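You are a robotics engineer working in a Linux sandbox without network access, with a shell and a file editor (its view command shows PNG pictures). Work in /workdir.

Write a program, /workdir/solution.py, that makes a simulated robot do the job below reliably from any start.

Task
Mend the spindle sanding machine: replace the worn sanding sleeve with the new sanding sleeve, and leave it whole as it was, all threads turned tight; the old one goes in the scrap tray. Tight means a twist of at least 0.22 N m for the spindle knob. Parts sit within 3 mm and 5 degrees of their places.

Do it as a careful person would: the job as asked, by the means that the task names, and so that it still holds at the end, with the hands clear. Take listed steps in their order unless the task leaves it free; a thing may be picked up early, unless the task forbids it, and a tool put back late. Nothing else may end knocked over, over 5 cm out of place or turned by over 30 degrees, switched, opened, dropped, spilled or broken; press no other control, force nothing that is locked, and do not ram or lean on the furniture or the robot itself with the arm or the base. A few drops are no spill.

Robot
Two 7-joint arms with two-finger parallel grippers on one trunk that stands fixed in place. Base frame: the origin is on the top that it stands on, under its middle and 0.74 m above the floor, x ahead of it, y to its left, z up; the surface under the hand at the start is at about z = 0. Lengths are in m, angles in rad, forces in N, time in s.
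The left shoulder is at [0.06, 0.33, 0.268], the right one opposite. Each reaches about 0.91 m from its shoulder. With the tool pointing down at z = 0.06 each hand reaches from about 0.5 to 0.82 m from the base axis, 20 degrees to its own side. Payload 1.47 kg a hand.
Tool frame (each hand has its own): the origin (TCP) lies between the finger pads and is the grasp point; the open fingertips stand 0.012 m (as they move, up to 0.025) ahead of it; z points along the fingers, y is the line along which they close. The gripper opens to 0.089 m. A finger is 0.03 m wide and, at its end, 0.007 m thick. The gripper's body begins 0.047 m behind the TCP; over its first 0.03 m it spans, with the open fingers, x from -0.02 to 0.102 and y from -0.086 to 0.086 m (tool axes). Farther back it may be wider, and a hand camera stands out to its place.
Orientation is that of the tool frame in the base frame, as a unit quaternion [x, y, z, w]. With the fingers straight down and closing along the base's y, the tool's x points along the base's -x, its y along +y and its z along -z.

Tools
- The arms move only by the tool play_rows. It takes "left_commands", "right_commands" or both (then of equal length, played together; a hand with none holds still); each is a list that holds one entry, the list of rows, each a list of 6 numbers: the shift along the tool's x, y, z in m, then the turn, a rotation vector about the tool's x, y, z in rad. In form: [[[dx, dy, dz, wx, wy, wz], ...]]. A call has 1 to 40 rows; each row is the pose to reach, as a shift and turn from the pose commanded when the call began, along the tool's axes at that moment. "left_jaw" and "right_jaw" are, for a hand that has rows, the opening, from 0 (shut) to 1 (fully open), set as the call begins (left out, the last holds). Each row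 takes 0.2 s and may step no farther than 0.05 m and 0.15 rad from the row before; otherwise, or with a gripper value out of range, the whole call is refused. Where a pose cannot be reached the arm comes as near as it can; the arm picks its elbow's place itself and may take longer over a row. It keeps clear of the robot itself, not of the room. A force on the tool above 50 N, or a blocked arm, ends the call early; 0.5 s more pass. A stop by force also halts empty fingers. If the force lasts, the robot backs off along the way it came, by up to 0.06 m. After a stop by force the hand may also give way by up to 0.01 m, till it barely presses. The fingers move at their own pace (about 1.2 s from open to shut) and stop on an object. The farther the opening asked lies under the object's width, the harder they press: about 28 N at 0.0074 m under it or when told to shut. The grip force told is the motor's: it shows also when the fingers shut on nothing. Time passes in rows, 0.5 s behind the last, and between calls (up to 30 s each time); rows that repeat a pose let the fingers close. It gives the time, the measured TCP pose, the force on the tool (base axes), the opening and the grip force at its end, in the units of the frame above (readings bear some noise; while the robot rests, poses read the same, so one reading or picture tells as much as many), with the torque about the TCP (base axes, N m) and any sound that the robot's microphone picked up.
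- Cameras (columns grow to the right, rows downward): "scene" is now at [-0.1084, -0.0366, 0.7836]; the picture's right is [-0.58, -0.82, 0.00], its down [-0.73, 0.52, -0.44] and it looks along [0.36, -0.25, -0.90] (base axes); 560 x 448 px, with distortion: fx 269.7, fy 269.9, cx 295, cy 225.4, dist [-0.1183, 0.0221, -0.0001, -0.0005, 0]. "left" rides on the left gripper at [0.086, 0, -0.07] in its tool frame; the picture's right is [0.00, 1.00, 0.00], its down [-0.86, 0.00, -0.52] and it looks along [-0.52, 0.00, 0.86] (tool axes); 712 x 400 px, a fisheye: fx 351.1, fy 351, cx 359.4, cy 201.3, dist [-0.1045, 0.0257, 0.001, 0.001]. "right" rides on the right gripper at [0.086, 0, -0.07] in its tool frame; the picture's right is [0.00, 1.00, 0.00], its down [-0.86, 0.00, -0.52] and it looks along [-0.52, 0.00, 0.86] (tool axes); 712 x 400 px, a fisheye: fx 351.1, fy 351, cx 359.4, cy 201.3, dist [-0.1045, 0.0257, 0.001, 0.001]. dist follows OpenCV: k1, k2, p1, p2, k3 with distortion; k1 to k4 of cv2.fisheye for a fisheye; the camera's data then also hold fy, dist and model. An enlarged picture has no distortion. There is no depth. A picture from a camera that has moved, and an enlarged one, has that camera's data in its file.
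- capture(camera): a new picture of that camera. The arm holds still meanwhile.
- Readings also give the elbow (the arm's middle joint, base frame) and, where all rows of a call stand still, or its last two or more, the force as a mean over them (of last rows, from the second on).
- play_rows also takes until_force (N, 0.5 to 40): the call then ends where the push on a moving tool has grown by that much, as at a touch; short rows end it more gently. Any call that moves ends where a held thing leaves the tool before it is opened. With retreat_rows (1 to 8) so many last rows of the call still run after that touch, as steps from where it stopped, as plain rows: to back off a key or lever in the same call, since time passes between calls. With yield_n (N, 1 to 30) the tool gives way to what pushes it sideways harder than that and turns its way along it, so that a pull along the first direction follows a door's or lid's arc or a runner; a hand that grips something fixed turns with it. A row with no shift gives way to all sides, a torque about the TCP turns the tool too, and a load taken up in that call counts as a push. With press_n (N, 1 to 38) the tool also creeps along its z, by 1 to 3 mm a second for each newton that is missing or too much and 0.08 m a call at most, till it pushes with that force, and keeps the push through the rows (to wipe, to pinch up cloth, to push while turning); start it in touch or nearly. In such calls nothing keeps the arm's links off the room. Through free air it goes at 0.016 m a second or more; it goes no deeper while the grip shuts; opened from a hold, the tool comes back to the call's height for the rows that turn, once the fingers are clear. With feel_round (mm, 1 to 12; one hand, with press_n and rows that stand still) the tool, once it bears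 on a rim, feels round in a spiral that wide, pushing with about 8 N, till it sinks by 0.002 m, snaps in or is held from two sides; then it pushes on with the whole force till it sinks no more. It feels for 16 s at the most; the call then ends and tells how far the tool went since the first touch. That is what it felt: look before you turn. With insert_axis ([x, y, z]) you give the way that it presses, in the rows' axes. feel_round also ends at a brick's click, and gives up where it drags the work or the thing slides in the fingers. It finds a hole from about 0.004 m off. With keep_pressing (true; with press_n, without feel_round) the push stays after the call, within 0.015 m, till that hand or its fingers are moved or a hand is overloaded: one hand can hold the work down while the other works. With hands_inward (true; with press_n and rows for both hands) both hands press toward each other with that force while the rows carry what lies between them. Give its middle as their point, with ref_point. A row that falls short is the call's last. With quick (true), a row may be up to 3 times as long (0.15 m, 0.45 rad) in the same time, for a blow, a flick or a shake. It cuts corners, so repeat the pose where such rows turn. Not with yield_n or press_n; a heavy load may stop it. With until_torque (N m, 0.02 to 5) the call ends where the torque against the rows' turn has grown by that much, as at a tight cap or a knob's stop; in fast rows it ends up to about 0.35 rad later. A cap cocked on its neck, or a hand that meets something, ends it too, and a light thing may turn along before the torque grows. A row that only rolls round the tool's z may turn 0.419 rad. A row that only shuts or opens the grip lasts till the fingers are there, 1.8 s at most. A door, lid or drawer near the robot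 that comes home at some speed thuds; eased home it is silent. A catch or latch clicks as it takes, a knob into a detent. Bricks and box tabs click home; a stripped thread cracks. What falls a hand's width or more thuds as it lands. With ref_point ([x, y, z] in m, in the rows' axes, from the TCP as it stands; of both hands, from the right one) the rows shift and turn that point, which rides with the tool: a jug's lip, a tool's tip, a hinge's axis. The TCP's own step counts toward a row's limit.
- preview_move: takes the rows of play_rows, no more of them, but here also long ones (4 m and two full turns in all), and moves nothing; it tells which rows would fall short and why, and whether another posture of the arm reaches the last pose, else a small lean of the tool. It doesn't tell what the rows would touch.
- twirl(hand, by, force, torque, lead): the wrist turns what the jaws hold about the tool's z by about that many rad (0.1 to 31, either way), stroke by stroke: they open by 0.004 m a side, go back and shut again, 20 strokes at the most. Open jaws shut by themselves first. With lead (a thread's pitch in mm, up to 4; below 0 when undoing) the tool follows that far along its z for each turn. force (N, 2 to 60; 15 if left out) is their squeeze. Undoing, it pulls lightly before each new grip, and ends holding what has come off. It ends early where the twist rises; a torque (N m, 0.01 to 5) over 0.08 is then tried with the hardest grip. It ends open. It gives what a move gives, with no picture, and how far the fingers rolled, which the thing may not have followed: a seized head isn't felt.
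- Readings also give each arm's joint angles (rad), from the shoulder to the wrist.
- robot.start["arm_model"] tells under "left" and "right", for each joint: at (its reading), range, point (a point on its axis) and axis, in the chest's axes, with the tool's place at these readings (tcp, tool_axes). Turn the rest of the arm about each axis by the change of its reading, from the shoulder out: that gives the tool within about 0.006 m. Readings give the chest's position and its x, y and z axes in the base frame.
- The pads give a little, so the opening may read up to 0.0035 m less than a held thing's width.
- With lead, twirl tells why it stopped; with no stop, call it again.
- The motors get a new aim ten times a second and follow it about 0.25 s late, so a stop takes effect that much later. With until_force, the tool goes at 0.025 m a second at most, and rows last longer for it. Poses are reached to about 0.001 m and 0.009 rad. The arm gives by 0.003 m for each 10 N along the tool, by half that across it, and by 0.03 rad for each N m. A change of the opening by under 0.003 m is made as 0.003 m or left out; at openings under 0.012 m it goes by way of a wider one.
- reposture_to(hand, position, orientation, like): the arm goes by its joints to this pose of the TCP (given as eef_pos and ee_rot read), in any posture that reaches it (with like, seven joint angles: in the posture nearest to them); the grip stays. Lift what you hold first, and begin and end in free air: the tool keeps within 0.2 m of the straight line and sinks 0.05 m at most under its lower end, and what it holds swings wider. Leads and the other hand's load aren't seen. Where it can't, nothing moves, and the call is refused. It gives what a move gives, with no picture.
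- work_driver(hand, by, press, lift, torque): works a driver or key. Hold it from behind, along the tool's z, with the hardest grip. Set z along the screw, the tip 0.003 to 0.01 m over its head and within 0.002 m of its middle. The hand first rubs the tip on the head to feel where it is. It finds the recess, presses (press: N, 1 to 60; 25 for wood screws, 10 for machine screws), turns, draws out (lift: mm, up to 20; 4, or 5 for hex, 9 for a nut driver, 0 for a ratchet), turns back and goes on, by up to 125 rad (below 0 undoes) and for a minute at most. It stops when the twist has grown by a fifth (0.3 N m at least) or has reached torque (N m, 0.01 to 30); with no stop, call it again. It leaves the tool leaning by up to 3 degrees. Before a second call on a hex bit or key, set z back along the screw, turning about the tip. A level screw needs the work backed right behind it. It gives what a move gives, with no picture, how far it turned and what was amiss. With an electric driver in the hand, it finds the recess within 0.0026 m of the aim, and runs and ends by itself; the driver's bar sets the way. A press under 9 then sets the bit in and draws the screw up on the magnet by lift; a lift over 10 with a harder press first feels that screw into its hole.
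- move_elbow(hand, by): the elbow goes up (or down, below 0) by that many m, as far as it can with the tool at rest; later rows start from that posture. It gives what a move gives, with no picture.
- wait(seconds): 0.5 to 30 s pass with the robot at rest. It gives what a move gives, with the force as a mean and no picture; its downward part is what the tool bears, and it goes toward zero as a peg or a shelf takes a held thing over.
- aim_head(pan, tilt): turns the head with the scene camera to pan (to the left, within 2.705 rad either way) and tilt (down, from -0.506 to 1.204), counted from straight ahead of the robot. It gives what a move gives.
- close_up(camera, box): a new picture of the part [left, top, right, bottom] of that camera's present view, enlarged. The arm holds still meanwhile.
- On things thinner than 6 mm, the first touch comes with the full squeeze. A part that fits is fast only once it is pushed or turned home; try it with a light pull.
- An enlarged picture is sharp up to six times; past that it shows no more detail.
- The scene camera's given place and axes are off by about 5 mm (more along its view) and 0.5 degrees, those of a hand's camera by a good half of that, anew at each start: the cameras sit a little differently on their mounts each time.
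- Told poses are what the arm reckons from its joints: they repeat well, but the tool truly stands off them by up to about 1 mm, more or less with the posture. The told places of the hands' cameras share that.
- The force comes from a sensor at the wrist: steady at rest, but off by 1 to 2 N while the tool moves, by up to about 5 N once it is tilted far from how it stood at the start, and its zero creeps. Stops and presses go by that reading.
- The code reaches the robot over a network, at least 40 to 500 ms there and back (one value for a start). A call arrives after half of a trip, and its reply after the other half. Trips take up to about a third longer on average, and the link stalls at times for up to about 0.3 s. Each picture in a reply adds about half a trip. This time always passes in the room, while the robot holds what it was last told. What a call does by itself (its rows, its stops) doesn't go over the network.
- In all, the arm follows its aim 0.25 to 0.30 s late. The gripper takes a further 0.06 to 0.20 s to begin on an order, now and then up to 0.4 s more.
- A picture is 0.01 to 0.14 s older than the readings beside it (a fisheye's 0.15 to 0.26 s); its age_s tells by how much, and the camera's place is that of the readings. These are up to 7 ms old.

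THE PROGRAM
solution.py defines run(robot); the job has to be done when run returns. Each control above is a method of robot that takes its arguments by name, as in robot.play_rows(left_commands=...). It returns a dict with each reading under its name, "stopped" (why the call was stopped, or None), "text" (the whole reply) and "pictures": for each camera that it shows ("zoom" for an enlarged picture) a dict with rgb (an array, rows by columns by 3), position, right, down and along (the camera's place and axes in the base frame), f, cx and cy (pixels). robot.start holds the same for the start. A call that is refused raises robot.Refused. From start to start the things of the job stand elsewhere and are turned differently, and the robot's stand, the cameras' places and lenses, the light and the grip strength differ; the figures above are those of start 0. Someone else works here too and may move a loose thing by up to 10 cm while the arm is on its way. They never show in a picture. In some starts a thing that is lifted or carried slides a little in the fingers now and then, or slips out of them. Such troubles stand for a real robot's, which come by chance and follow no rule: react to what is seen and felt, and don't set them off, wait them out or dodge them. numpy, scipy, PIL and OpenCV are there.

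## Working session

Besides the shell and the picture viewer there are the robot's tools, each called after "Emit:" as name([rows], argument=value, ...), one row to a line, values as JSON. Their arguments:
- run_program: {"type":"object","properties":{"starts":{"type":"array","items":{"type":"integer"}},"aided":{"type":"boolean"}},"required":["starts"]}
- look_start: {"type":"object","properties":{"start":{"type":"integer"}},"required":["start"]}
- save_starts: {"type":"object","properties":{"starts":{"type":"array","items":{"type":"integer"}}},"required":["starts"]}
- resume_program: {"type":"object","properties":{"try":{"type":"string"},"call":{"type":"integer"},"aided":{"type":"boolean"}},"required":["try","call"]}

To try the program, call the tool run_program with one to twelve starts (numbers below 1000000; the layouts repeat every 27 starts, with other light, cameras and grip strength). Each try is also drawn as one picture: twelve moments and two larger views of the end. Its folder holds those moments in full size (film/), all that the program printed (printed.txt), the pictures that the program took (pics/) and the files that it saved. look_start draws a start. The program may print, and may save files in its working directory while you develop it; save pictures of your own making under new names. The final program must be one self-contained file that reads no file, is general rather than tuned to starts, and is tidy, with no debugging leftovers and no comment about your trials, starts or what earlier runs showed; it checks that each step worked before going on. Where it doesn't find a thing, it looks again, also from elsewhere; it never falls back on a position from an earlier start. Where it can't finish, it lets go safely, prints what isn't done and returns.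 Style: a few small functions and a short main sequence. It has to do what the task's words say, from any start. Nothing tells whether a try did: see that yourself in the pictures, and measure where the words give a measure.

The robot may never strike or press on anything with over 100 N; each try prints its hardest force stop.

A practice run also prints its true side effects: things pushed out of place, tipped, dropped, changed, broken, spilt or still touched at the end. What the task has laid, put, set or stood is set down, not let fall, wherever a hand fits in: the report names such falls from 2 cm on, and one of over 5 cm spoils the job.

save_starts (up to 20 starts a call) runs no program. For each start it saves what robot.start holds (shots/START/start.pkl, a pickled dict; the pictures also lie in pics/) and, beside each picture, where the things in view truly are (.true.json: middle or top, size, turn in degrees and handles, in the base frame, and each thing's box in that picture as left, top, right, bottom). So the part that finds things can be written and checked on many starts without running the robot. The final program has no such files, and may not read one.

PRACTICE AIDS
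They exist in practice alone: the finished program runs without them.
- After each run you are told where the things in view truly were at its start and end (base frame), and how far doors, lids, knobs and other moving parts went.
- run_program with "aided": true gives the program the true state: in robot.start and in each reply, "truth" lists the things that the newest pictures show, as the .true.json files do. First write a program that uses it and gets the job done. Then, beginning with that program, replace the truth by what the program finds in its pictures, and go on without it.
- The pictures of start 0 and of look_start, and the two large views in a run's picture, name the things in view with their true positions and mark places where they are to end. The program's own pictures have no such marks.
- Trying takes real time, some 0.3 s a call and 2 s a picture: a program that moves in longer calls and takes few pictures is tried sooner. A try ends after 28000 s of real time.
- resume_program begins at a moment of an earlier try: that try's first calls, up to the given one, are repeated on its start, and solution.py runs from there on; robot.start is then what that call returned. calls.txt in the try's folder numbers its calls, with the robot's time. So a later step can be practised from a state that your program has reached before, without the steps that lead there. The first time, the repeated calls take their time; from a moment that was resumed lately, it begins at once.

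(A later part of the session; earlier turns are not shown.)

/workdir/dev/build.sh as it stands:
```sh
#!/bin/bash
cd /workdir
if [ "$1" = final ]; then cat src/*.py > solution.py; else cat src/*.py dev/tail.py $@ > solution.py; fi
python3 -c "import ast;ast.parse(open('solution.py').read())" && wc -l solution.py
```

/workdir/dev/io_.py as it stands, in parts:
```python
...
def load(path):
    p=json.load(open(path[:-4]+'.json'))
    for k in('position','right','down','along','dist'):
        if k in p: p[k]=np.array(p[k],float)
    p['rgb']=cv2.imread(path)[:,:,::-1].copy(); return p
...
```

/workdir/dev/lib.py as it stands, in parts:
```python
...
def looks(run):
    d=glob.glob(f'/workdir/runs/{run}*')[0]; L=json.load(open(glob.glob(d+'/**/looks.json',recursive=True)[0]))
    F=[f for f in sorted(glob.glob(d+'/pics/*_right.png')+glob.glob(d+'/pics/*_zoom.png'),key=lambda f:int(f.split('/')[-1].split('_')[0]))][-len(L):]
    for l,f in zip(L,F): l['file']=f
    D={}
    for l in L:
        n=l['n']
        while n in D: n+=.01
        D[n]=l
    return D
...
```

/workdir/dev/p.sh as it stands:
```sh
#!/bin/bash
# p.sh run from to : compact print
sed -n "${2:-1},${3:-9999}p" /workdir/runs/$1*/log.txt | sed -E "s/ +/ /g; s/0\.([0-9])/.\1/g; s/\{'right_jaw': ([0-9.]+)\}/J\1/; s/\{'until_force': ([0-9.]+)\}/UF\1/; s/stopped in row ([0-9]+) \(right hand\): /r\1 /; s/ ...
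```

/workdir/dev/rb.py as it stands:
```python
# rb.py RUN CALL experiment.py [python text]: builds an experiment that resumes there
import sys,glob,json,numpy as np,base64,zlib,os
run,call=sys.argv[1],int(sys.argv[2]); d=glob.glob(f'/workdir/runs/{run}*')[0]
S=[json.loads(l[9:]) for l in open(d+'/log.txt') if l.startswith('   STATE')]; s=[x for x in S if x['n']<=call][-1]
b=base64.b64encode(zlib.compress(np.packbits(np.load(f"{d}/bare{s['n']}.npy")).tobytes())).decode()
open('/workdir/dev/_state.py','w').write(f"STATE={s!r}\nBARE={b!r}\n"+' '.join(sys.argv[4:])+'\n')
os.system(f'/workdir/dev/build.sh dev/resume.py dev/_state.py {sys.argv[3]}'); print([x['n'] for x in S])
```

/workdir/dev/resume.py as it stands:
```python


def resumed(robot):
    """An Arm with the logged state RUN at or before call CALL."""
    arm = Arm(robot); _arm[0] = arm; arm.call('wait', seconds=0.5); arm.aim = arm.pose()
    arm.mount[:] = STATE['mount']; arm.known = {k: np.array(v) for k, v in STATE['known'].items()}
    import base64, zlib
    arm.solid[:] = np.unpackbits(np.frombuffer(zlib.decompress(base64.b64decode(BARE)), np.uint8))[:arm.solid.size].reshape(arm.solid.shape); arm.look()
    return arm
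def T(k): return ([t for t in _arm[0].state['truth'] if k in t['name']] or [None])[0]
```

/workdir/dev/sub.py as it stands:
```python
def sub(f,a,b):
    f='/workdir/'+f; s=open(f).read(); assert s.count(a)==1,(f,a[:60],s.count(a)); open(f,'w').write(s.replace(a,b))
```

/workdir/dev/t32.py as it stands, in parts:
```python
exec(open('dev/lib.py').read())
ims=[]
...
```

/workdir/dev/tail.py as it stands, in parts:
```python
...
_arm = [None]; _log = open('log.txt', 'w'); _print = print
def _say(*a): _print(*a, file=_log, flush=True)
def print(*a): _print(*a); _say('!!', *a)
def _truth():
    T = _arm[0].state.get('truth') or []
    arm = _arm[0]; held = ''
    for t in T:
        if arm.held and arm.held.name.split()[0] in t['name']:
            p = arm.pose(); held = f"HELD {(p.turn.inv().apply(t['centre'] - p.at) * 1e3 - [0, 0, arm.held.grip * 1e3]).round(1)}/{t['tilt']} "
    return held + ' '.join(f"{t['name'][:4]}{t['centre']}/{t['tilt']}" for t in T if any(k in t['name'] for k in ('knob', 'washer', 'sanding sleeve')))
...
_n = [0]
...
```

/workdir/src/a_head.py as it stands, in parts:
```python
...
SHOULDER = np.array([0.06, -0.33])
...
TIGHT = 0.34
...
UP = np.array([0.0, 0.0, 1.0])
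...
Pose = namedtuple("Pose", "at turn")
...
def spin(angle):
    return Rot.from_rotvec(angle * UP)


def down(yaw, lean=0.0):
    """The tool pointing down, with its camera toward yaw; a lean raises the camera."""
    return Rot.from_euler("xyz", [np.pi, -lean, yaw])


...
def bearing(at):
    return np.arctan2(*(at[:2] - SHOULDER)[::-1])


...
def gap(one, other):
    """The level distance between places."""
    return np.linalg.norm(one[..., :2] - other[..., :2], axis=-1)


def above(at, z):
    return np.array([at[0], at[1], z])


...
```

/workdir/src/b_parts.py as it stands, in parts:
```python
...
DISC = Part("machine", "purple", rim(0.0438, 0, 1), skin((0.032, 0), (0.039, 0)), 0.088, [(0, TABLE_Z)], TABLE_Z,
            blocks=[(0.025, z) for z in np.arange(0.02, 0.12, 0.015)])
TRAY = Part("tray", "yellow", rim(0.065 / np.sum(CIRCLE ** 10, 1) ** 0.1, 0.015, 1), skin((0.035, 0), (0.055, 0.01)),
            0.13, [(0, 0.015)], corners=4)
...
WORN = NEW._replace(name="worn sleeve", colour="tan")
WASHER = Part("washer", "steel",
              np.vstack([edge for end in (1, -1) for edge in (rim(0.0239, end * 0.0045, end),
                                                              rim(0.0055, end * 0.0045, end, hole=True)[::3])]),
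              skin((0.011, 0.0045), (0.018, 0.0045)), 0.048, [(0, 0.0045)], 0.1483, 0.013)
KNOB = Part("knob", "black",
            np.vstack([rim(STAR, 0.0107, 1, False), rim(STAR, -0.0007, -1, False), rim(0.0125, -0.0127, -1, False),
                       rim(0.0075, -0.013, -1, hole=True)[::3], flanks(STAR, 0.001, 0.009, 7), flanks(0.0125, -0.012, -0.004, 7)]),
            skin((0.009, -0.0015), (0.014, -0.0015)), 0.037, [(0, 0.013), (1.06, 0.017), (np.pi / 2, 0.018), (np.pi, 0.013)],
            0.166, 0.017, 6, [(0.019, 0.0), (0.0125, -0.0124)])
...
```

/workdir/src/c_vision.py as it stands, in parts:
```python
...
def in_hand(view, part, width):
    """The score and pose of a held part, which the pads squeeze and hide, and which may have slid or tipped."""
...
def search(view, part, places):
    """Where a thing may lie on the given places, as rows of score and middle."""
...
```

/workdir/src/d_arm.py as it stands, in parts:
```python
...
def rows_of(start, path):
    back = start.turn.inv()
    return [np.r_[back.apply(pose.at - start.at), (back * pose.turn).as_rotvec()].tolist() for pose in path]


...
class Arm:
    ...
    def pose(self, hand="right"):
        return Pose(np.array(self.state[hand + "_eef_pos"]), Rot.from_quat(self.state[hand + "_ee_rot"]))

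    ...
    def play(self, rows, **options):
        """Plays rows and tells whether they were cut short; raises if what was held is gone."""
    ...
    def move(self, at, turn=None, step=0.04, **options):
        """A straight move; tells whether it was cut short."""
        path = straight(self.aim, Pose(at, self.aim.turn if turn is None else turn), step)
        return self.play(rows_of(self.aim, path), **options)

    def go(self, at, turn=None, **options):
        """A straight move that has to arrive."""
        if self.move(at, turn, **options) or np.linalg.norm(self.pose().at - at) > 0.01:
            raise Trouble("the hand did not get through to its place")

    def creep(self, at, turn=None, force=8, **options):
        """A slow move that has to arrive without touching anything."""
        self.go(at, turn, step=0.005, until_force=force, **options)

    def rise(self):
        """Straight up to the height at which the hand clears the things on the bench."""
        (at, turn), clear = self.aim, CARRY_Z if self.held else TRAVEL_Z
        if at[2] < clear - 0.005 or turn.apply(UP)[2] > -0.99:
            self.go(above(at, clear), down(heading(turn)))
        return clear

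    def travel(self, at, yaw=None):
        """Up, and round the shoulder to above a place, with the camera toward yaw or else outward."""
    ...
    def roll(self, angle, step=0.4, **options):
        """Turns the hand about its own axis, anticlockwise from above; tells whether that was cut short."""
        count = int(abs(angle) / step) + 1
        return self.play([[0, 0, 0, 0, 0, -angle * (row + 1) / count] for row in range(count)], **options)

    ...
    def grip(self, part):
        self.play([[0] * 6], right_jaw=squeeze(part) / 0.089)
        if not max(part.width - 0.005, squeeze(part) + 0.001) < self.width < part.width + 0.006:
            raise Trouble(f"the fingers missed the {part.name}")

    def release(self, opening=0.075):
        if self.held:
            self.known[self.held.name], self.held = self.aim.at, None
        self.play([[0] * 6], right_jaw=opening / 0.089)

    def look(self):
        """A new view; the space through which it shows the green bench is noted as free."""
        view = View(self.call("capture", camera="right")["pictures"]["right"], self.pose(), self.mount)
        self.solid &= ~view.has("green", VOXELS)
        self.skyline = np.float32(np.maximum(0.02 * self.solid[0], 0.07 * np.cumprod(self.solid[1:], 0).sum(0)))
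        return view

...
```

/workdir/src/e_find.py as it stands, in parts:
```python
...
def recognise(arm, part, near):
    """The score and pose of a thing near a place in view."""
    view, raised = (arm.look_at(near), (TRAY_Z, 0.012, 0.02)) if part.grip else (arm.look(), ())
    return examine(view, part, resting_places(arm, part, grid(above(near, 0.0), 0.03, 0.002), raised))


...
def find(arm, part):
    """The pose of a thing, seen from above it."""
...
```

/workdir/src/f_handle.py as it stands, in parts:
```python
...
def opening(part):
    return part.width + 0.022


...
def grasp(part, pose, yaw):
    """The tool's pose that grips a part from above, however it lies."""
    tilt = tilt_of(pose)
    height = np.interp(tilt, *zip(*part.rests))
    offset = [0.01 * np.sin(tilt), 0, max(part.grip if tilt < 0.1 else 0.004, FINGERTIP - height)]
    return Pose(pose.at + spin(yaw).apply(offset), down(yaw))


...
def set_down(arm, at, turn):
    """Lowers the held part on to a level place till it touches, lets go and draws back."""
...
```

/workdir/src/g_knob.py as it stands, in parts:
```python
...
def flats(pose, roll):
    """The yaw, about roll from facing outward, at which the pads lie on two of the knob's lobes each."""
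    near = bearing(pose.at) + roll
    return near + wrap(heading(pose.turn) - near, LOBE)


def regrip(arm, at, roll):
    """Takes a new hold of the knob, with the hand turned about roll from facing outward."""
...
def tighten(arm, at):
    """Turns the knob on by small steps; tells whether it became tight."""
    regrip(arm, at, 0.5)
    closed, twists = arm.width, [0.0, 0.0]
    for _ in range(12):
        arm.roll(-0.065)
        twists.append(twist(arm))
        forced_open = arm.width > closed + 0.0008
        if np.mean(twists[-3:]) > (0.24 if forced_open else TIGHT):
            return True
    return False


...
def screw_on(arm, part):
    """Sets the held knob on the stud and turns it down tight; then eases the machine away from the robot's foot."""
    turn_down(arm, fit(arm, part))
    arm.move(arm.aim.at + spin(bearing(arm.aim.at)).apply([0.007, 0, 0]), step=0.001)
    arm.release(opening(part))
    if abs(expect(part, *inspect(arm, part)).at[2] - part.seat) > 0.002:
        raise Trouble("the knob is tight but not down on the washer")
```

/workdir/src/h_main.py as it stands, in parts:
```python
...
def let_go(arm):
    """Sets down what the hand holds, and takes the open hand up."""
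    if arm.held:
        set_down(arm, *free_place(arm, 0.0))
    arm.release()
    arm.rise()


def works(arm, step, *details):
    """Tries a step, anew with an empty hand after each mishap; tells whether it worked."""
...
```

```bash
cd /workdir; python3 - <<'E'
import re
s=open('dev/p.sh').read()
s=s.replace('sed -n "${2:-1},${3:-9999}p" /workdir/runs/$1*/log.txt','d=$(ls -d /workdir/runs/$1* | head -1)\nsed -n "${2:-1},${3:-9999}p" $d/log.txt')
open('dev/p.sh','w').write(s)
s=open('dev/rb.py').read().replace("glob.glob(f'/workdir/runs/{run}*')[0]","sorted(glob.glob(f'/workdir/runs/{run}*'))[0]"); open('dev/rb.py','w').write(s)
s=open('dev/lib.py').read().replace("glob.glob(f'/workdir/runs/{run}*')[0]","sorted(glob.glob(f'/workdir/runs/{run}*'))[0]"); open('dev/lib.py','w').write(s)
E
cat > dev/x8.py <<'E'
def turned():
    _arm[0].look(); return [(t['name'][:9], t.get('turn', t.get('turned'))) for t in _arm[0].state['truth'] if 'machine' in t['name'] or 'knob' in t['name']]
def run(robot):
    arm = resumed(robot); at = above(arm.aim.at, KNOB.seat + KNOB.grip)
    regrip(arm, at, 0.5); arm.move(at - PRESS * UP, step=0.001)
    print(turned(), arm.state['right_force'])
    closed, twists = arm.width, [0.0, 0.0]
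    for _ in range(12):
        arm.roll(-0.065)
        T = [arm.call("wait", seconds=0.5)["right_torque"][2] for _ in range(8)]; twists.append(np.mean(T))
        print(round(np.mean(T), 2), round(np.std(T), 2), arm.width, arm.state['right_mean force'], turned())
        if np.mean(twists[-3:]) > (0.24 if arm.width > closed + 0.0008 else TIGHT): break
    arm.release(0.06); arm.rise()
E
python3 dev/rb.py 046_start4 299 dev/x8.py "PRESS=0.004"; python3 -c "
import json;l=json.load(open('runs/046_start4/looks.json'))[-1];print(l['truth'][0])"
```

```text
1005 solution.py
[21, 115, 136, 164, 188, 213]
{'name': 'new sanding sleeve', 'centre': [0.294, -0.192, 0.106], 'size': [0.044, 0.044, 0.075], 'yaw': -118.0, 'tilt': 0, 'foot_top_z': [0.068, 0.143]}
```

```bash
cd /workdir; sed -i "s/t.get('turn', t.get('turned'))/t['yaw']/" dev/x8.py; python3 dev/rb.py 046_start4 299 dev/x8.py "PRESS=0.004"
```

```text
1005 solution.py
[21, 115, 136, 164, 188, 213]
```

Emit:
resume_program(try="046_start4", call=299, aided=true)

```text
start 4: the program ran to its end; ended at 648 s after 90 calls; force stops 0; side effects: none; picture: runs/047_start4/film.png
truly, at the start (base frame, m): new sanding sleeve middle [0.098, -0.057, 0.038], turned -150.0 degrees; drum washer middle [0.29, -0.195, 0.149], turned -90.0 degrees; spindle knob middle [0.29, -0.195, 0.166], turned -90.0 degrees; worn sanding sleeve middle [0.29, -0.195, 0.106], turned -90.0 degrees; sleeve tray top [0.275, -0.525, 0.004], turned -88.0 degrees; spindle sanding machine middle [0.291, -0.195, 0.085], turned -90.0 degrees; sander leaflet middle [0.521, -0.156, 0.133], turned -92.0 degrees; scrap tray middle [0.275, -0.525, 0.015], turned -88.0 degrees
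truly, at the end (base frame, m): new sanding sleeve middle [0.29, -0.195, 0.106], turned -106.0 degrees; drum washer middle [0.291, -0.194, 0.148], turned -14.0 degrees; spindle knob middle [0.29, -0.195, 0.166], turned -150.0 degrees; worn sanding sleeve middle [0.275, -0.527, 0.042], turned -31.0 degrees; sleeve tray top [0.275, -0.525, 0.004], turned -88.0 degrees; spindle sanding machine middle [0.292, -0.195, 0.085], turned -90.0 degrees; sander leaflet middle [0.521, -0.156, 0.133], turned -92.0 degrees; scrap tray middle [0.275, -0.525, 0.015], turned -88.0 degrees
[('spindle k', -123.0), ('spindle s', -90.0)] [-4.8, -2.4, 9.3]
0.06 0.02 0.0364 [-4.58, -2.83, 9.01] [('spindle k', -126.0), ('spindle s', -90.0)]
0.09 0.03 0.0364 [-5.14, -2.99, 8.95] [('spindle k', -129.0), ('spindle s', -90.0)]
0.08 0.1 0.0364 [-4.28, -2.3, 7.76] [('spindle k', -133.0), ('spindle s', -90.0)]
0.19 0.13 0.0364 [-4.87, -1.92, 8.2] [('spindle k', -137.0), ('spindle s', -90.0)]
0.19 0.18 0.0364 [-3.15, -2.47, 6.3] [('spindle k', -140.0), ('spindle s', -90.0)]
0.32 0.26 0.0364 [-3.37, -1.88, 6.16] [('spindle k', -144.0), ('spindle s', -90.0)]
0.32 0.32 0.0364 [-1.88, 0.44, 4.6] [('spindle k', -147.0), ('spindle s', -90.0)]
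0.44 0.28 0.0367 [-0.13, -0.21, 3.64] [('spindle k', -150.0), ('spindle s', -90.0)]
```

```bash
cd /workdir; python3 - <<'E'
import sys; sys.path.insert(0,'dev')
from sub import sub
sub('src/g_knob.py','''    """Turns the knob on by small steps; tells whether it became tight."""
    regrip(arm, at, 0.5)
''','''    """Turns the knob on by small steps, bearing down so that the machine stays put; tells whether it became tight."""
    regrip(arm, at, 0.5)
    arm.move(at - 0.004 * UP, step=0.001)
''')
sub('src/g_knob.py','''turns it down tight; then eases the machine away from the robot's foot."""''','''turns it down tight and makes sure that it is down."""''')
sub('src/g_knob.py','''on the stud and turns it down tight and''','''on the stud, turns it down tight and''')
sub('src/g_knob.py','''    arm.move(arm.aim.at + spin(bearing(arm.aim.at)).apply([0.007, 0, 0]), step=0.001)
''','')
E
dev/build.sh
```

```text
979 solution.py
```

Emit:
run_program(starts=[55,65,71,74,79,62], aided=true)

```text
start 55: the program ran to its end; ended at 628 s after 376 calls; force stops 0; side effects: none; picture: runs/048_start55/film.png
truly, at the start (base frame, m): new sanding sleeve middle [0.198, 0.099, 0.038], turned 176.0 degrees; drum washer middle [0.24, -0.195, 0.149], turned -90.0 degrees; spindle knob middle [0.24, -0.195, 0.166], turned -90.0 degrees; worn sanding sleeve middle [0.24, -0.195, 0.106], turned -90.0 degrees; sleeve tray top [0.225, -0.525, 0.004], turned -88.0 degrees; sander leaflet middle [0.498, -0.185, 0.133], turned -89.0 degrees; spindle sanding machine middle [0.241, -0.195, 0.085], turned -90.0 degrees
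truly, at the end (base frame, m): new sanding sleeve middle [0.24, -0.195, 0.106], turned 142.0 degrees; drum washer middle [0.24, -0.195, 0.148], turned -173.0 degrees; spindle knob middle [0.24, -0.195, 0.166], turned 36.0 degrees; worn sanding sleeve middle [0.226, -0.525, 0.042], turned -157.0 degrees; sleeve tray top [0.225, -0.525, 0.004], turned -88.0 degrees; scrap tray middle [0.225, -0.525, 0.015], turned -88.0 degrees; spindle sanding machine middle [0.242, -0.195, 0.085], turned -90.0 degrees
The new sleeve is fitted, the knob is tight and the worn sleeve is in the tray.

start 65: the program ran to its end; ended at 592 s after 374 calls; force stops 0; side effects: none; picture: runs/048_start65/film.png
truly, at the start (base frame, m): new sanding sleeve middle [0.14, 0.176, 0.038], turned 179.0 degrees; drum washer middle [0.24, -0.195, 0.149], turned -90.0 degrees; spindle knob middle [0.24, -0.195, 0.166], turned -90.0 degrees; worn sanding sleeve middle [0.24, -0.195, 0.106], turned -90.0 degrees; sleeve tray top [0.225, -0.525, 0.004], turned -88.0 degrees; sander leaflet middle [0.503, -0.23, 0.133], turned -77.0 degrees; spindle sanding machine middle [0.241, -0.195, 0.085], turned -90.0 degrees; mallet core block middle [0.348, 0.282, 0.01], turned -96.0 degrees
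truly, at the end (base frame, m): new sanding sleeve middle [0.241, -0.195, 0.106], turned -176.0 degrees; drum washer middle [0.24, -0.195, 0.148], turned -33.0 degrees; spindle knob middle [0.24, -0.195, 0.166], turned 36.0 degrees; worn sanding sleeve middle [0.226, -0.527, 0.042], turned 157.0 degrees; sleeve tray top [0.225, -0.525, 0.004], turned -88.0 degrees; scrap tray middle [0.225, -0.525, 0.015], turned -88.0 degrees; spindle sanding machine middle [0.242, -0.195, 0.085], turned -90.0 degrees
The new sleeve is fitted, the knob is tight and the worn sleeve is in the tray.

start 71: the program ran to its end; ended at 641 s after 393 calls; force stops 0; side effects: none; picture: runs/048_start71/film.png
truly, at the start (base frame, m): new sanding sleeve middle [0.234, 0.184, 0.038], turned -141.0 degrees; drum washer middle [0.24, -0.195, 0.149], turned -90.0 degrees; spindle knob middle [0.24, -0.195, 0.166], turned -90.0 degrees; worn sanding sleeve middle [0.24, -0.195, 0.106], turned -90.0 degrees; sleeve tray top [0.225, -0.525, 0.004], turned -88.0 degrees; sander leaflet middle [0.525, -0.077, 0.133], turned -92.0 degrees; spindle sanding machine middle [0.241, -0.195, 0.085], turned -90.0 degrees
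truly, at the end (base frame, m): new sanding sleeve middle [0.239, -0.195, 0.106], turned 172.0 degrees; drum washer middle [0.239, -0.196, 0.148], turned 173.0 degrees; spindle knob middle [0.239, -0.195, 0.166], turned -140.0 degrees; worn sanding sleeve middle [0.228, -0.525, 0.042], turned -130.0 degrees; sleeve tray top [0.225, -0.525, 0.004], turned -88.0 degrees; scrap tray middle [0.225, -0.525, 0.015], turned -88.0 degrees; spindle sanding machine middle [0.241, -0.195, 0.085], turned -90.0 degrees
Mishap: the knob is not where it should be.
The new sleeve is fitted, the knob is tight and the worn sleeve is in the tray.

start 74: the program ran to its end; ended at 661 s after 384 calls; force stops 0; side effects: none; picture: runs/048_start74/film.png
truly, at the start (base frame, m): new sanding sleeve middle [0.4, -0.053, 0.038], turned -38.0 degrees; drum washer middle [0.24, -0.195, 0.149], turned -90.0 degrees; spindle knob middle [0.24, -0.195, 0.166], turned -90.0 degrees; worn sanding sleeve middle [0.24, -0.195, 0.106], turned -90.0 degrees; sleeve tray top [0.225, -0.525, 0.004], turned -88.0 degrees; sander leaflet middle [0.561, -0.2, 0.133], turned -87.0 degrees; spindle sanding machine middle [0.241, -0.195, 0.085], turned -90.0 degrees
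truly, at the end (base frame, m): new sanding sleeve middle [0.24, -0.195, 0.106], turned -138.0 degrees; drum washer middle [0.24, -0.194, 0.148], turned -157.0 degrees; spindle knob middle [0.24, -0.195, 0.166], turned -83.0 degrees; worn sanding sleeve middle [0.226, -0.525, 0.042], turned -82.0 degrees; sleeve tray top [0.225, -0.525, 0.004], turned -88.0 degrees; scrap tray middle [0.225, -0.525, 0.015], turned -88.0 degrees; spindle sanding machine middle [0.242, -0.195, 0.085], turned -90.0 degrees
The new sleeve is fitted, the knob is tight and the worn sleeve is in the tray.

start 79: the program ran to its end; ended at 662 s after 422 calls; force stops 0; side effects: none; picture: runs/048_start79/film.png
truly, at the start (base frame, m): new sanding sleeve middle [0.445, -0.018, 0.038], turned 62.0 degrees; drum washer middle [0.29, -0.195, 0.149], turned -90.0 degrees; spindle knob middle [0.29, -0.195, 0.166], turned -90.0 degrees; worn sanding sleeve middle [0.29, -0.195, 0.106], turned -90.0 degrees; sleeve tray top [0.275, -0.525, 0.004], turned -88.0 degrees; spindle sanding machine middle [0.291, -0.195, 0.085], turned -90.0 degrees; scrap tray middle [0.275, -0.525, 0.015], turned -88.0 degrees
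truly, at the end (base frame, m): new sanding sleeve middle [0.29, -0.195, 0.106], turned 32.0 degrees; drum washer middle [0.29, -0.195, 0.148], turned -29.0 degrees; spindle knob middle [0.29, -0.195, 0.166], turned -151.0 degrees; worn sanding sleeve middle [0.277, -0.525, 0.042], turned -125.0 degrees; sleeve tray top [0.275, -0.525, 0.004], turned -88.0 degrees; scrap tray middle [0.275, -0.525, 0.015], turned -88.0 degrees; spindle sanding machine middle [0.291, -0.195, 0.085], turned -90.0 degrees
Mishap: the washer slipped out of the fingers.
Mishap: the washer slipped out of the fingers.
The new sleeve is fitted, the knob is tight and the worn sleeve is in the tray.

start 62: the program ran to its end; ended at 725 s after 394 calls; force stops 0; side effects: none; picture: runs/048_start62/film.png
truly, at the start (base frame, m): new sanding sleeve middle [0.125, 0.001, 0.038], turned -41.0 degrees; drum washer middle [0.24, -0.195, 0.149], turned -90.0 degrees; spindle knob middle [0.24, -0.195, 0.166], turned -90.0 degrees; worn sanding sleeve middle [0.24, -0.195, 0.106], turned -90.0 degrees; sleeve tray top [0.225, -0.525, 0.004], turned -88.0 degrees; spindle sanding machine middle [0.241, -0.195, 0.085], turned -90.0 degrees; sander leaflet middle [0.512, -0.144, 0.133], turned -99.0 degrees; scrap tray middle [0.225, -0.525, 0.015], turned -88.0 degrees
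truly, at the end (base frame, m): new sanding sleeve middle [0.24, -0.196, 0.106], turned -51.0 degrees; drum washer middle [0.24, -0.195, 0.148], turned -176.0 degrees; spindle knob middle [0.24, -0.196, 0.166], turned -141.0 degrees; worn sanding sleeve middle [0.227, -0.525, 0.042], turned -142.0 degrees; sleeve tray top [0.225, -0.525, 0.004], turned -88.0 degrees; scrap tray middle [0.225, -0.525, 0.015], turned -88.0 degrees; spindle sanding machine middle [0.242, -0.196, 0.085], turned -90.0 degrees
Mishap: the fingers missed the knob.
The new sleeve is fitted, the knob is tight and the worn sleeve is in the tray.
```

```bash
cd /workdir; cp -r src old/src_0500; cat > dev/mis.sh <<'E'
#!/bin/bash
# mis.sh run before after : context of each mishap
d=$(ls -d /workdir/runs/$1* | head -1)
for n in $(grep -n "!! Mis" $d/log.txt | cut -d: -f1); do echo "--- $1 line $n"; /workdir/dev/p.sh $1 $((n-${2:-5})) $((n+${3:-8})) | grep -v STATE | sed -E 's/ z=\[[^]]*\]//'; done
E
chmod +x dev/mis.sh; W=170 dev/mis.sh 048_start71 6 9; W=170 dev/mis.sh 048_start79 6 12; W=170 dev/mis.sh 048_start62 7 8; for d in runs/048*; do echo $d $(grep "> twist" $d/log.txt | awk '{printf "%.2f ", $3}'); done
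```

```text
--- 048_start71 line 302
 #222 preview every row is in reach
 #223 play2 t=387.2 p=[.2413 .0402 .2997] yaw=1.211 F=[.2, -.2, -.7] T=.02 w=.0698 
 #224 play40 {'until_force': 8, 'right_jaw': .66} t=396.3 p=[.2417 .04 .0946] yaw=1.211 F=[.0, -.4, -.5] T=.02 w=.0589 
 #225 capture new [.24, -.195, .106]/0 drum[.239, -.196, .149]/0 spin[.23, -.015, .013]/0 worn[.228, -.525, .042]/0
 #226 close_up 
 * examine knob .13 [.2373 .0116 .018 ] tilt=90 hd=-2.19 (.1s)
!! Mishap: the knob is not where it should be.
== let_go t=396.3
 #227 play1 J.84 t=397.9 p=[.2417 .0401 .0947] yaw=1.211 F=[.0, -.1, -.3] T=.02 w=.0747 
 #228 play7 t=399.9 p=[.2413 .0394 .2999] yaw=1.211 F=[-.2, .2, -.5] T=.01 w=.0747 
== fetch knob t=399.9
== pick_up knob t=399.9
 #229 play2 t=40.9 p=[.2414 .0395 .3001] yaw=1.119 F=[-.2, .0, -.4] T=.01 w=.0747 
 #230 capture new [.24, -.195, .106]/0 drum[.239, -.196, .149]/0 spin[.227, -.031, .013]/0 worn[.228, -.525, .042]/0
 #231 close_up 
--- 048_start79 line 272
 #201 play2 J.79 t=342.4 p=[.3316 .0392 .0892] yaw=1.047 F=[-.3, .5, .0] T=.0 w=.0696 
 #202 play15 UF8 t=346.1 p=[.332 .0395 .0237] yaw=1.047 F=[-.2, .2, -.1] T=.0 w=.0696 
 #203 play1 J.0 t=348.0 p=[.332 .0394 .0244] yaw=1.047 F=[-.8, -.1, .0] T=.0 w=.048 
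== fit washer t=348.0
 #204 play7 t=349.6 p=[.3314 .0398 .2006] yaw=1.047 F=[-.7, .2, -.1] T=-.01 w=.0328 STOP r5 the held thing left the tool; the commanded pose is now the measured
 #205 play1 J.84 t=351.3 p=[.3313 .0398 .2004] yaw=1.047 F=[-.6, .4, -.1] T=-.01 w=.0748 
!! Mishap: the washer slipped out of the fingers.
== let_go t=351.3
 #206 play1 J.84 t=352.1 p=[.3313 .0398 .2004] yaw=1.047 F=[-.6, .3, -.1] T=-.01 w=.0748 
 #207 play4 t=353.5 p=[.3316 .0389 .3003] yaw=1.049 F=[-.7, .1, -.4] T=.0 w=.0748 
== fetch washer t=353.5
== pick_up washer t=353.5
 #208 play2 t=354.5 p=[.3317 .04 .3001] yaw=.938 F=[-.6, .2, .0] T=.0 w=.0748 
 #209 capture new [.29, -.195, .106]/0 drum[.327, .044, .005]/0 spin[.181, .01, .013]/0 worn[.277, -.525, .042]/0
 #210 close_up 
 * examine washer .88 [.327 .0432 .0045] tilt=0 hd=-.00 (.0s)
 #211 preview every row is in reach
 #212 play3 t=356.1 p=[.3274 .0436 .2997] yaw=.786 F=[-.5, .3, .0] T=.0 w=.0748 
--- 048_start79 line 296
 #217 play15 UF8 t=37.4 p=[.3273 .0444 .0241] yaw=.786 F=[-.6, .2, .0] T=.0 w=.07 
 #218 play1 J.0 t=372.4 p=[.3272 .0443 .0242] yaw=.786 F=[-.8, -.2, .1] T=.0 w=.0467 
== fit washer t=372.4
 #219 play7 t=374.4 p=[.3268 .0435 .2595] yaw=.789 F=[-.8, .3, -.6] T=-.01 w=.0467 
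 #220 play8 t=375.6 p=[ .3293 -.0674 .2598] yaw=.679 F=[-.7, .0, -.1] T=-.02 w=.0036 STOP r4 the held thing left the tool; the commanded pose is now the mea
 #221 play1 J.84 t=377.8 p=[ .3293 -.0675 .2596] yaw=.679 F=[-.6, .4, .0] T=-.01 w=.0748 
!! Mishap: the washer slipped out of the fingers.
== let_go t=377.8
 #222 play1 J.84 t=378.6 p=[ .3294 -.0675 .2596] yaw=.679 F=[-.5, .4, -.1] T=-.01 w=.0748 
 #223 play3 t=379.9 p=[ .3293 -.0672 .3004] yaw=.679 F=[-.7, .2, -.1] T=-.02 w=.0748 
== fetch washer t=379.9
== pick_up washer t=379.9
 #224 play2 t=38.9 p=[ .3293 -.0672 .3002] yaw=.769 F=[-.4, .1, .1] T=-.01 w=.0748 
 #225 capture new [.29, -.195, .106]/0 drum[.335, -.004, .005]/0 spin[.181, .01, .013]/0 worn[.277, -.525, .042]/0
 #226 close_up 
 * examine washer .11 [ .3307 -.0975 .0725] tilt=0 hd=-.07 (.2s)
 #227 capture new [.29, -.195, .106]/0 drum[.335, -.004, .005]/0 spin[.181, .01, .013]/0 worn[.277, -.525, .042]/0
 * search washer n=4861 [ 1.0479 .335 -.005 .0045] (.3s)
--- 048_start62 line 304
 #222 play40 {'until_force': 8, 'right_jaw': .66} t=431.9 p=[.2703 .0396 .0951] yaw=1.554 F=[-.3, .1, .2] T=.01 w=.0589 
 #223 capture new [.24, -.196, .106]/0 drum[.24, -.195, .149]/0 spin[.271, .04, .013]/0 worn[.227, -.525, .042]/0
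 #224 close_up 
 * examine knob .80 [.2705 .0395 .013 ] tilt=0 hd=.50 (2.1s)
 #225 play2 J.66 t=436.0 p=[.2703 .0396 .0952] yaw=1.554 F=[-.3, .2, .2] T=.02 w=.0589 
 #226 play15 UF8 t=439.8 p=[.2707 .0397 .03 ] yaw=1.554 F=[-.2, .0, .1] T=.02 w=.0589 
 #227 play1 J.0 t=441.6 p=[.2708 .0401 .0302] yaw=1.554 F=[-.1, .0, .1] T=.02 w=.0 
!! Mishap: the fingers missed the knob.
== let_go t=441.6
 #228 play1 J.84 t=443.9 p=[.2708 .04 .0301] yaw=1.554 F=[-.2, .0, .1] T=.02 w=.0749 
 #229 play8 t=446.3 p=[.2703 .0395 .2999] yaw=1.554 F=[-.2, .1, .0] T=.01 w=.0749 
== fetch knob t=446.3
== pick_up knob t=446.3
 #230 play5 t=448.1 p=[.2707 .0392 .3006] yaw=1.049 F=[-.4, .1, .1] T=.01 w=.0749 
 #231 capture new [.24, -.196, .106]/0 drum[.24, -.195, .149]/0 spin[.24, -.033, .013]/0 worn[.227, -.525, .042]/0
runs/048_start55 0.04 0.17 0.12 0.25 0.34 0.35 0.64
runs/048_start62 0.04 0.16 0.21 0.28 0.40 0.55
runs/048_start65 0.08 0.09 0.17 0.15 0.34 0.43 0.56
runs/048_start71 0.17 0.11 0.19 0.25 0.40 0.47
runs/048_start74 0.20 0.26 0.17 0.29 0.36 0.34 0.53
runs/048_start79 0.02 0.13 0.18 0.19 0.30 0.41 0.63
```

```bash
cd /workdir; for d in runs/04[368]_*; do echo "$d $(grep -E "HELD|== (park|scrap|fit) " $d/log.txt | sed -E 's/.*HELD \[ *[-0-9.]+ +[-0-9.]+ +([-0-9.]+) *\]\/([0-9]+).*/\1/; s/== [a-z]+ ([a-z]{2}).*/|\1/' | tr '\n' ' ')"; done
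```

```text
runs/043_start12 |kn 0.6 |wa -0.4 |wo -0.7 -1. -1.8 |ne -0.8 -0.9 |wa 0.3 0.8 |kn -0.5 -0.2 
runs/043_start19 |kn 0. |wa -0.3 |wo 0. -0.5 -0.7 |ne 0.2 0.4 |wa -0.2 0.4 |kn 0.8 0.1 
runs/043_start3 |kn 2.3 |wa |wa -0.7 |wo -0.8 -0.8 -0.5 |ne -0.6 -0.7 |wa |wa 0.4 0.4 |kn -0.5 0.2 
runs/043_start44 |kn 2.2 |wa 0.9 |wo 0.1 -0.8 -0. |ne -0. -0. |wa -0.3 0.2 |kn -0. 0.1 
runs/046_start11 |kn 0.8 |wa 0.2 |wo -0.7 -1.1 -0.7 |ne -0.7 -1.1 |wa 6.4 6.9 |kn 0.6 -0.3 
runs/046_start4 |kn 0.1 |wa 0.1 |wo -1.1 -1.4 -1.7 |ne -0.2 0.2 |wa 6.9 6.8 |kn 0.2 0.6 
runs/046_start43 |kn 2.6 |wa 0.2 |wo 0.4 0.1 -0.1 |ne 4.8 4.6 |wa 5.7 5.4 |kn 0.5 -0.2 
runs/046_start45 |kn 0.2 |wa -0.2 |wo -1.9 -1.6 -1.4 |ne 1.2 0.8 |wa 6.2 6.5 |kn 0.4 1. 
runs/048_start55 |kn 0.4 |wa 0. |wo -0.8 -0.8 -0.9 |ne -0.8 -0.2 |wa 6.1 6.1 |kn 0.6 1. 
runs/048_start62 |kn 0.4 |wa 0.8 |wo -0. -0.8 -0.4 |ne -0.8 -0.7 |wa 7. 7.4 |kn -0.7 -0.6 
runs/048_start65 |kn -1.6 |wa 0.6 |wo -1.4 -2. -1.9 |ne 0.9 0.5 |wa 7.1 8.1 |kn 0.5 0. 
runs/048_start71 |kn 2.3 |wa -0.3 |wo -0.5 -0.6 -1.3 |ne -0.5 0.5 |wa 6.4 6.3 |kn 0.7 -0.2 
runs/048_start74 |kn -0.4 |wa -0.4 |wo -1.2 -1.4 -0.1 |ne -1.7 -0.6 |wa 6. 6.4 |kn 0.8 0.8 
runs/048_start79 |kn 0.4 |wa 1. |wo -0.4 -0.6 -0.8 |ne 0.6 1.2 |wa |wa |wa 7. 7.1 |kn 0. -0.4 
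```

```bash
cd /workdir; cat > dev/t33.py <<'E'
import glob,re,sys
for d in sorted(glob.glob('/workdir/runs/'+sys.argv[1])):
    L=open(d+'/log.txt').read().split('\n'); o=[]
    for i,l in enumerate(L):
        if re.match('== (park|fit) washer',l):
            ws=[]
            for m in L[i-2:i+9]:
                if 'Mishap' in m: ws.append('SLIP'); break
                r=re.search(r'p=\[.*?([-0-9.]+) *\] .* w=([0-9.]+) g=([0-9.]+)',m)
                if r and float(r[2])<.06: ws.append(f"{float(r[2])*1e3:.1f}"+(f"(g{r[3]} z{r[1]})" if not ws else ''))
            o.append(' '.join(ws))
    print(d[-11:],' | '.join(o))
E
python3 dev/t33.py '04[368]_*'
```

```text
043_start12 48.0(g27.6 z0.1692) 48.0 48.0 48.0 48.0 48.0 48.0 | 48.0(g27.5 z0.0261) 48.0 48.0 48.0
043_start19 47.2(g27.2 z0.1696) 47.2 47.2 46.4 46.4 46.4 46.4 | 46.8(g26.9 z0.0258) 46.8 46.8 46.8
/043_start3 47.9(g27.2 z0.1704) 47.9 47.3 37.1 SLIP | 46.9(g27.4 z0.0252) 46.9 46.9 46.9 46.9 46.9 | 46.9(g26.6 z0.0259) 7.5 SLIP | 47.6(g27.4 z0.0258) 47.6 46.9 46.9
043_start44 47.6(g27.8 z0.1707) 47.6 47.6 47.2 47.2 47.2 47.2 | 46.8(g27.2 z0.0255) 46.8 46.8 46.8
046_start11 47.6(g27.5 z0.1618) 47.6 47.6 47.6 47.6 47.6 47.6 | 47.3(g27.0 z0.0243) 47.3 47.3 47.3
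/046_start4 47.9(g27.4 z0.1619) 47.9 47.9 47.9 47.9 47.9 47.9 | 47.5(g27.3 z0.024) 46.8 46.4 46.4
046_start43 47.3(g27.3 z0.1618) 47.3 47.3 47.3 47.3 47.3 47.3 | 46.7(g27.0 z0.0238) 46.7 46.7 46.7
046_start45 46.7(g27.3 z0.1614) 46.7 46.7 46.7 46.7 46.7 46.7 | 48.0(g26.8 z0.0238) 48.0 48.0 48.0
048_start55 47.5(g27.1 z0.1617) 47.5 47.5 47.5 47.5 47.5 47.5 | 48.0(g26.8 z0.0237) 48.0 48.0 48.0
048_start62 47.5(g27.4 z0.1619) 47.5 47.5 47.5 47.5 47.5 47.5 | 47.9(g27.2 z0.0251) 47.9 47.9 47.9
048_start65 47.6(g27.7 z0.1615) 47.6 47.6 47.6 47.6 47.6 47.6 | 47.2(g27.2 z0.0251) 47.2 47.2 47.2
048_start71 47.7(g27.3 z0.1617) 47.7 47.7 47.7 47.7 47.7 47.7 | 47.1(g27.2 z0.0241) 47.1 47.1 47.1
048_start74 47.6(g28.0 z0.1617) 47.6 47.6 47.6 47.6 47.6 47.6 | 46.8(g27.6 z0.0241) 46.8 46.8 46.8
048_start79 48.0(g27.3 z0.1624) 48.0 48.0 48.0 48.0 48.0 48.0 | 48.0(g27.5 z0.0244) 32.8 SLIP | 46.7(g27.9 z0.0242) 46.7 3.6 SLIP | 48.0(g27.2 z0.0243) 48.0 48.0 48.0
```

```bash
cd /workdir; cat > dev/x9.py <<'E'
def run(robot):
    arm = resumed(robot); rng = np.random.default_rng(1); home = {}
    for part in PARTS_:
        key = part.name.split()[0]; out = []
        for _ in range(N):
            try:
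                arm.travel(arm.known[part.name]); arm.look(); t = T(key)
                if t['tilt'] not in (0, 180) or (part is not WASHER and t['tilt']): out.append('lying'); break
                at = np.array(t['centre']); home.setdefault(key, at); pose = Pose(at, spin(np.radians(t['yaw']) + (np.pi / 6 if part is KNOB else 0)))
                if part is KNOB: pose = recognise(arm, part, at)[1]
                yaw = flats(pose, 0) if part is KNOB else bearing(at) + rng.uniform(-.5, .5)
                tool = grasp(part, pose, yaw); arm.go(tool.at + 0.03 * UP, tool.turn, right_jaw=opening(part) / 0.089); arm.creep(*tool); arm.grip(part); arm.held = part; w = arm.width
                arm.travel(home[key] + [-0.08, 0.1, 0]); arm.travel(home[key]); arm.look(); p = arm.pose()
                out.append(f"{w*1e3:.1f}>{arm.width*1e3:.1f}:{p.turn.inv().apply(T(key)['centre'] - p.at)[2] * 1e3 - (tool.at[2] - at[2]) * 1e3:.0f}")
                arm.go(above(home[key], 0.06 + part.grip)); set_down(arm, above(home[key], 0), arm.aim.turn)
            except Trouble as e:
                out.append(f"{w*1e3:.1f}>SLIP" if 'slipped' in str(e) else str(e)); let_go(arm)
                arm.look(); t = T(key)
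                if t: arm.known[part.name] = np.array(t['centre'])
        print(key, ' '.join(out))
E
grep -n "STATE" runs/048_start79/log.txt | cut -c1-30; grep -n "STATE" runs/048_start55/log.txt | cut -c1-30
```

```text
41:   STATE {"n": 23, "mount":
150:   STATE {"n": 118, "mount
178:   STATE {"n": 139, "mount
217:   STATE {"n": 167, "mount
253:   STATE {"n": 191, "mount
277:   STATE {"n": 207, "mount
301:   STATE {"n": 223, "mount
343:   STATE {"n": 251, "mount
38:   STATE {"n": 21, "mount":
135:   STATE {"n": 106, "mount
163:   STATE {"n": 127, "mount
202:   STATE {"n": 155, "mount
239:   STATE {"n": 180, "mount
276:   STATE {"n": 205, "mount
```

```bash
cd /workdir; python3 dev/rb.py 048_start79 139 dev/x9.py "N=10; PARTS_=[KNOB, NEW, WASHER]"
```

```text
1012 solution.py
[23, 118, 139, 167, 191, 207, 223, 251]
```

Emit:
resume_program(try="048_start79", call=139, aided=true)

```text
start 79: the program ran to its end; ended at 965 s after 480 calls; force stops 0; side effects: none; picture: runs/049_start79/film.png
truly, at the start (base frame, m): new sanding sleeve middle [0.445, -0.018, 0.038], turned 62.0 degrees; drum washer middle [0.29, -0.195, 0.149], turned -90.0 degrees; spindle knob middle [0.29, -0.195, 0.166], turned -90.0 degrees; worn sanding sleeve middle [0.29, -0.195, 0.106], turned -90.0 degrees; sleeve tray top [0.275, -0.525, 0.004], turned -88.0 degrees; spindle sanding machine middle [0.291, -0.195, 0.085], turned -90.0 degrees; scrap tray middle [0.275, -0.525, 0.015], turned -88.0 degrees
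truly, at the end (base frame, m): new sanding sleeve middle [0.445, -0.018, 0.038], turned 24.0 degrees; drum washer middle [0.331, 0.042, 0.005], turned 46.0 degrees; spindle knob middle [0.182, 0.012, 0.013], turned -79.0 degrees; worn sanding sleeve middle [0.29, -0.195, 0.106], turned -90.0 degrees; sleeve tray top [0.275, -0.525, 0.004], turned -88.0 degrees; spindle sanding machine middle [0.292, -0.195, 0.085], turned -90.0 degrees; smooth mallet cheek middle [0.26, 0.277, 0.01], turned -93.0 degrees; mallet core block middle [0.398, 0.282, 0.01], turned -96.0 degrees; sander leaflet middle [0.606, -0.222, 0.133], turned -92.0 degrees
knob 36.4>36.4:1 36.4>36.4:0 36.4>36.4:4 36.4>36.4:-0 36.4>36.4:1 36.4>36.4:2 36.4>36.4:0 36.4>36.4:1 36.4>36.4:2 36.4>36.4:-0
new 42.3>42.3:0 42.8>SLIP 42.0>42.0:1 42.3>42.3:0 42.8>42.8:1 42.3>42.3:0 42.0>42.0:1 42.3>42.3:0 42.0>41.6:1 41.6>41.6:0
washer 47.6>47.6:1 47.2>46.7:1 47.6>47.6:1 47.2>SLIP 47.6>SLIP 47.6>47.6:0 48.0>47.6:1 48.0>SLIP 47.2>47.2:1 47.6>47.6:0
```

```bash
cd /workdir; python3 dev/rb.py 048_start55 127 dev/x9.py "N=24; PARTS_=[WASHER]"
```

```text
1012 solution.py
[21, 106, 127, 155, 180, 205]
```

Emit:
resume_program(try="048_start55", call=127, aided=true)

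```text
start 55: the program ran to its end; ended at 876 s after 385 calls; force stops 0; side effects: none; picture: runs/050_start55/film.png
truly, at the start (base frame, m): new sanding sleeve middle [0.198, 0.099, 0.038], turned 176.0 degrees; drum washer middle [0.24, -0.195, 0.149], turned -90.0 degrees; spindle knob middle [0.24, -0.195, 0.166], turned -90.0 degrees; worn sanding sleeve middle [0.24, -0.195, 0.106], turned -90.0 degrees; sleeve tray top [0.225, -0.525, 0.004], turned -88.0 degrees; sander leaflet middle [0.498, -0.185, 0.133], turned -89.0 degrees; spindle sanding machine middle [0.241, -0.195, 0.085], turned -90.0 degrees
truly, at the end (base frame, m): new sanding sleeve middle [0.198, 0.099, 0.038], turned 176.0 degrees; drum washer middle [0.391, -0.5, 0.005], turned 150.0 degrees; spindle knob middle [0.33, 0.1, 0.013], turned 117.0 degrees; worn sanding sleeve middle [0.24, -0.195, 0.106], turned -90.0 degrees; sleeve tray top [0.225, -0.525, 0.004], turned -88.0 degrees; scrap tray middle [0.225, -0.525, 0.015], turned -88.0 degrees; sander leaflet middle [0.498, -0.185, 0.133], turned -89.0 degrees; spindle sanding machine middle [0.242, -0.195, 0.085], turned -90.0 degrees
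washer 46.7>46.7:1 46.7>46.7:1 47.5>47.5:0 46.7>46.7:0 47.5>47.5:0 48.0>48.0:0 47.5>47.5:1 46.5>46.5:1 47.3>47.3:0 47.3>47.3:0 47.5>47.5:-0 47.5>47.5:-0 48.0>48.0:1 46.5>46.5:1 48.0>48.0:1 48.0>48.0:1 47.3>47.3:1 47.5>47.5:-0 46.7>46.7:1 48.0>48.0:1 46.7>46.7:-1 47.5>47.5:-0 47.5>47.5:0 48.0>48.0:0
```

```bash
cd /workdir; cat > dev/x6.py <<'E'
def toss(arm, rng, a, b):
    """Drops the held part somewhere on the way between a and b."""
    if rng.random() < 0.5: a, b = b, a
    s = rng.uniform(-0.15, 1.0); z = 0.26
    if s < 0: s, z = 0.0, rng.uniform(0.22 if gap(a, arm.known[DISC.name]) < 0.05 else 0.1, 0.26)
    def on(s):
        angle = bearing(a) + s * (bearing(b) - bearing(a)); r = gap(a, SHOULDER) + s * (gap(b, SHOULDER) - gap(a, SHOULDER))
        return np.r_[SHOULDER + r * np.array([np.cos(angle), np.sin(angle)]), z]
    way = (on(s + 0.01) - on(s)); way *= 0.04 * (s > 0) / np.linalg.norm(way)
    arm.travel(on(s) - 1.5 * way); arm.go(above(arm.aim.at, z + 0.012 * (arm.held.width == 0.044))); part, arm.held = arm.held, None
    arm.play(rows_of(arm.aim, [Pose(arm.aim.at + k * way, arm.aim.turn) for k in (1, 2, 2.5)]), right_jaw=(part.width + 0.012) / 0.089); arm.known[part.name] = arm.aim.at
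    arm.release(); arm.rise(); arm.look(); t = T(part.name.split()[0]); return f"{part.name[:4]} s={s:.1f} {on(s).round(2)} -> {t and (t['centre'], t['tilt'])}"
def run(robot):
    arm = resumed(robot); rng = np.random.default_rng(SEED); _print_ = globals()['print']; mis = []
    globals()['print'] = lambda *a: (mis.append(a[0][8:40]), _say('!!', *a))
    for part in PARTS_:
        home = find(arm, TRAY).at if part is WORN else arm.known[part.name].copy()
        if not works(arm, fetch, part): continue
        for k in range(N):
            arm.rise(); text = toss(arm, rng, home, arm.known[DISC.name]); t0 = arm.state['t']; del mis[:]; n0 = _n[0]
            ok = works(arm, fetch, part); text += f" #{n0} {'ok' if ok else 'FAILED'} {arm.state['t'] - t0:.0f}s {mis or ''}"
            try:
                if ok: arm.rise(); v = arm.look(); s, p = in_hand(v, part, arm.width); text += f" {s:.2f} " + _truth().split('/')[0][4:] + '/' + _truth().split('/')[1].split()[0]
            except Trouble as e: ok = works(arm, fetch, part)
            _print_(text)
            if not ok: break
        if arm.held: works(arm, scrap if part is WORN else park, part)
E
python3 dev/rb.py 048_start55 127 dev/x6.py "SEED=1; N=10; PARTS_=[WASHER, NEW]"
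```

```text
1019 solution.py
[21, 106, 127, 155, 180, 205]
```

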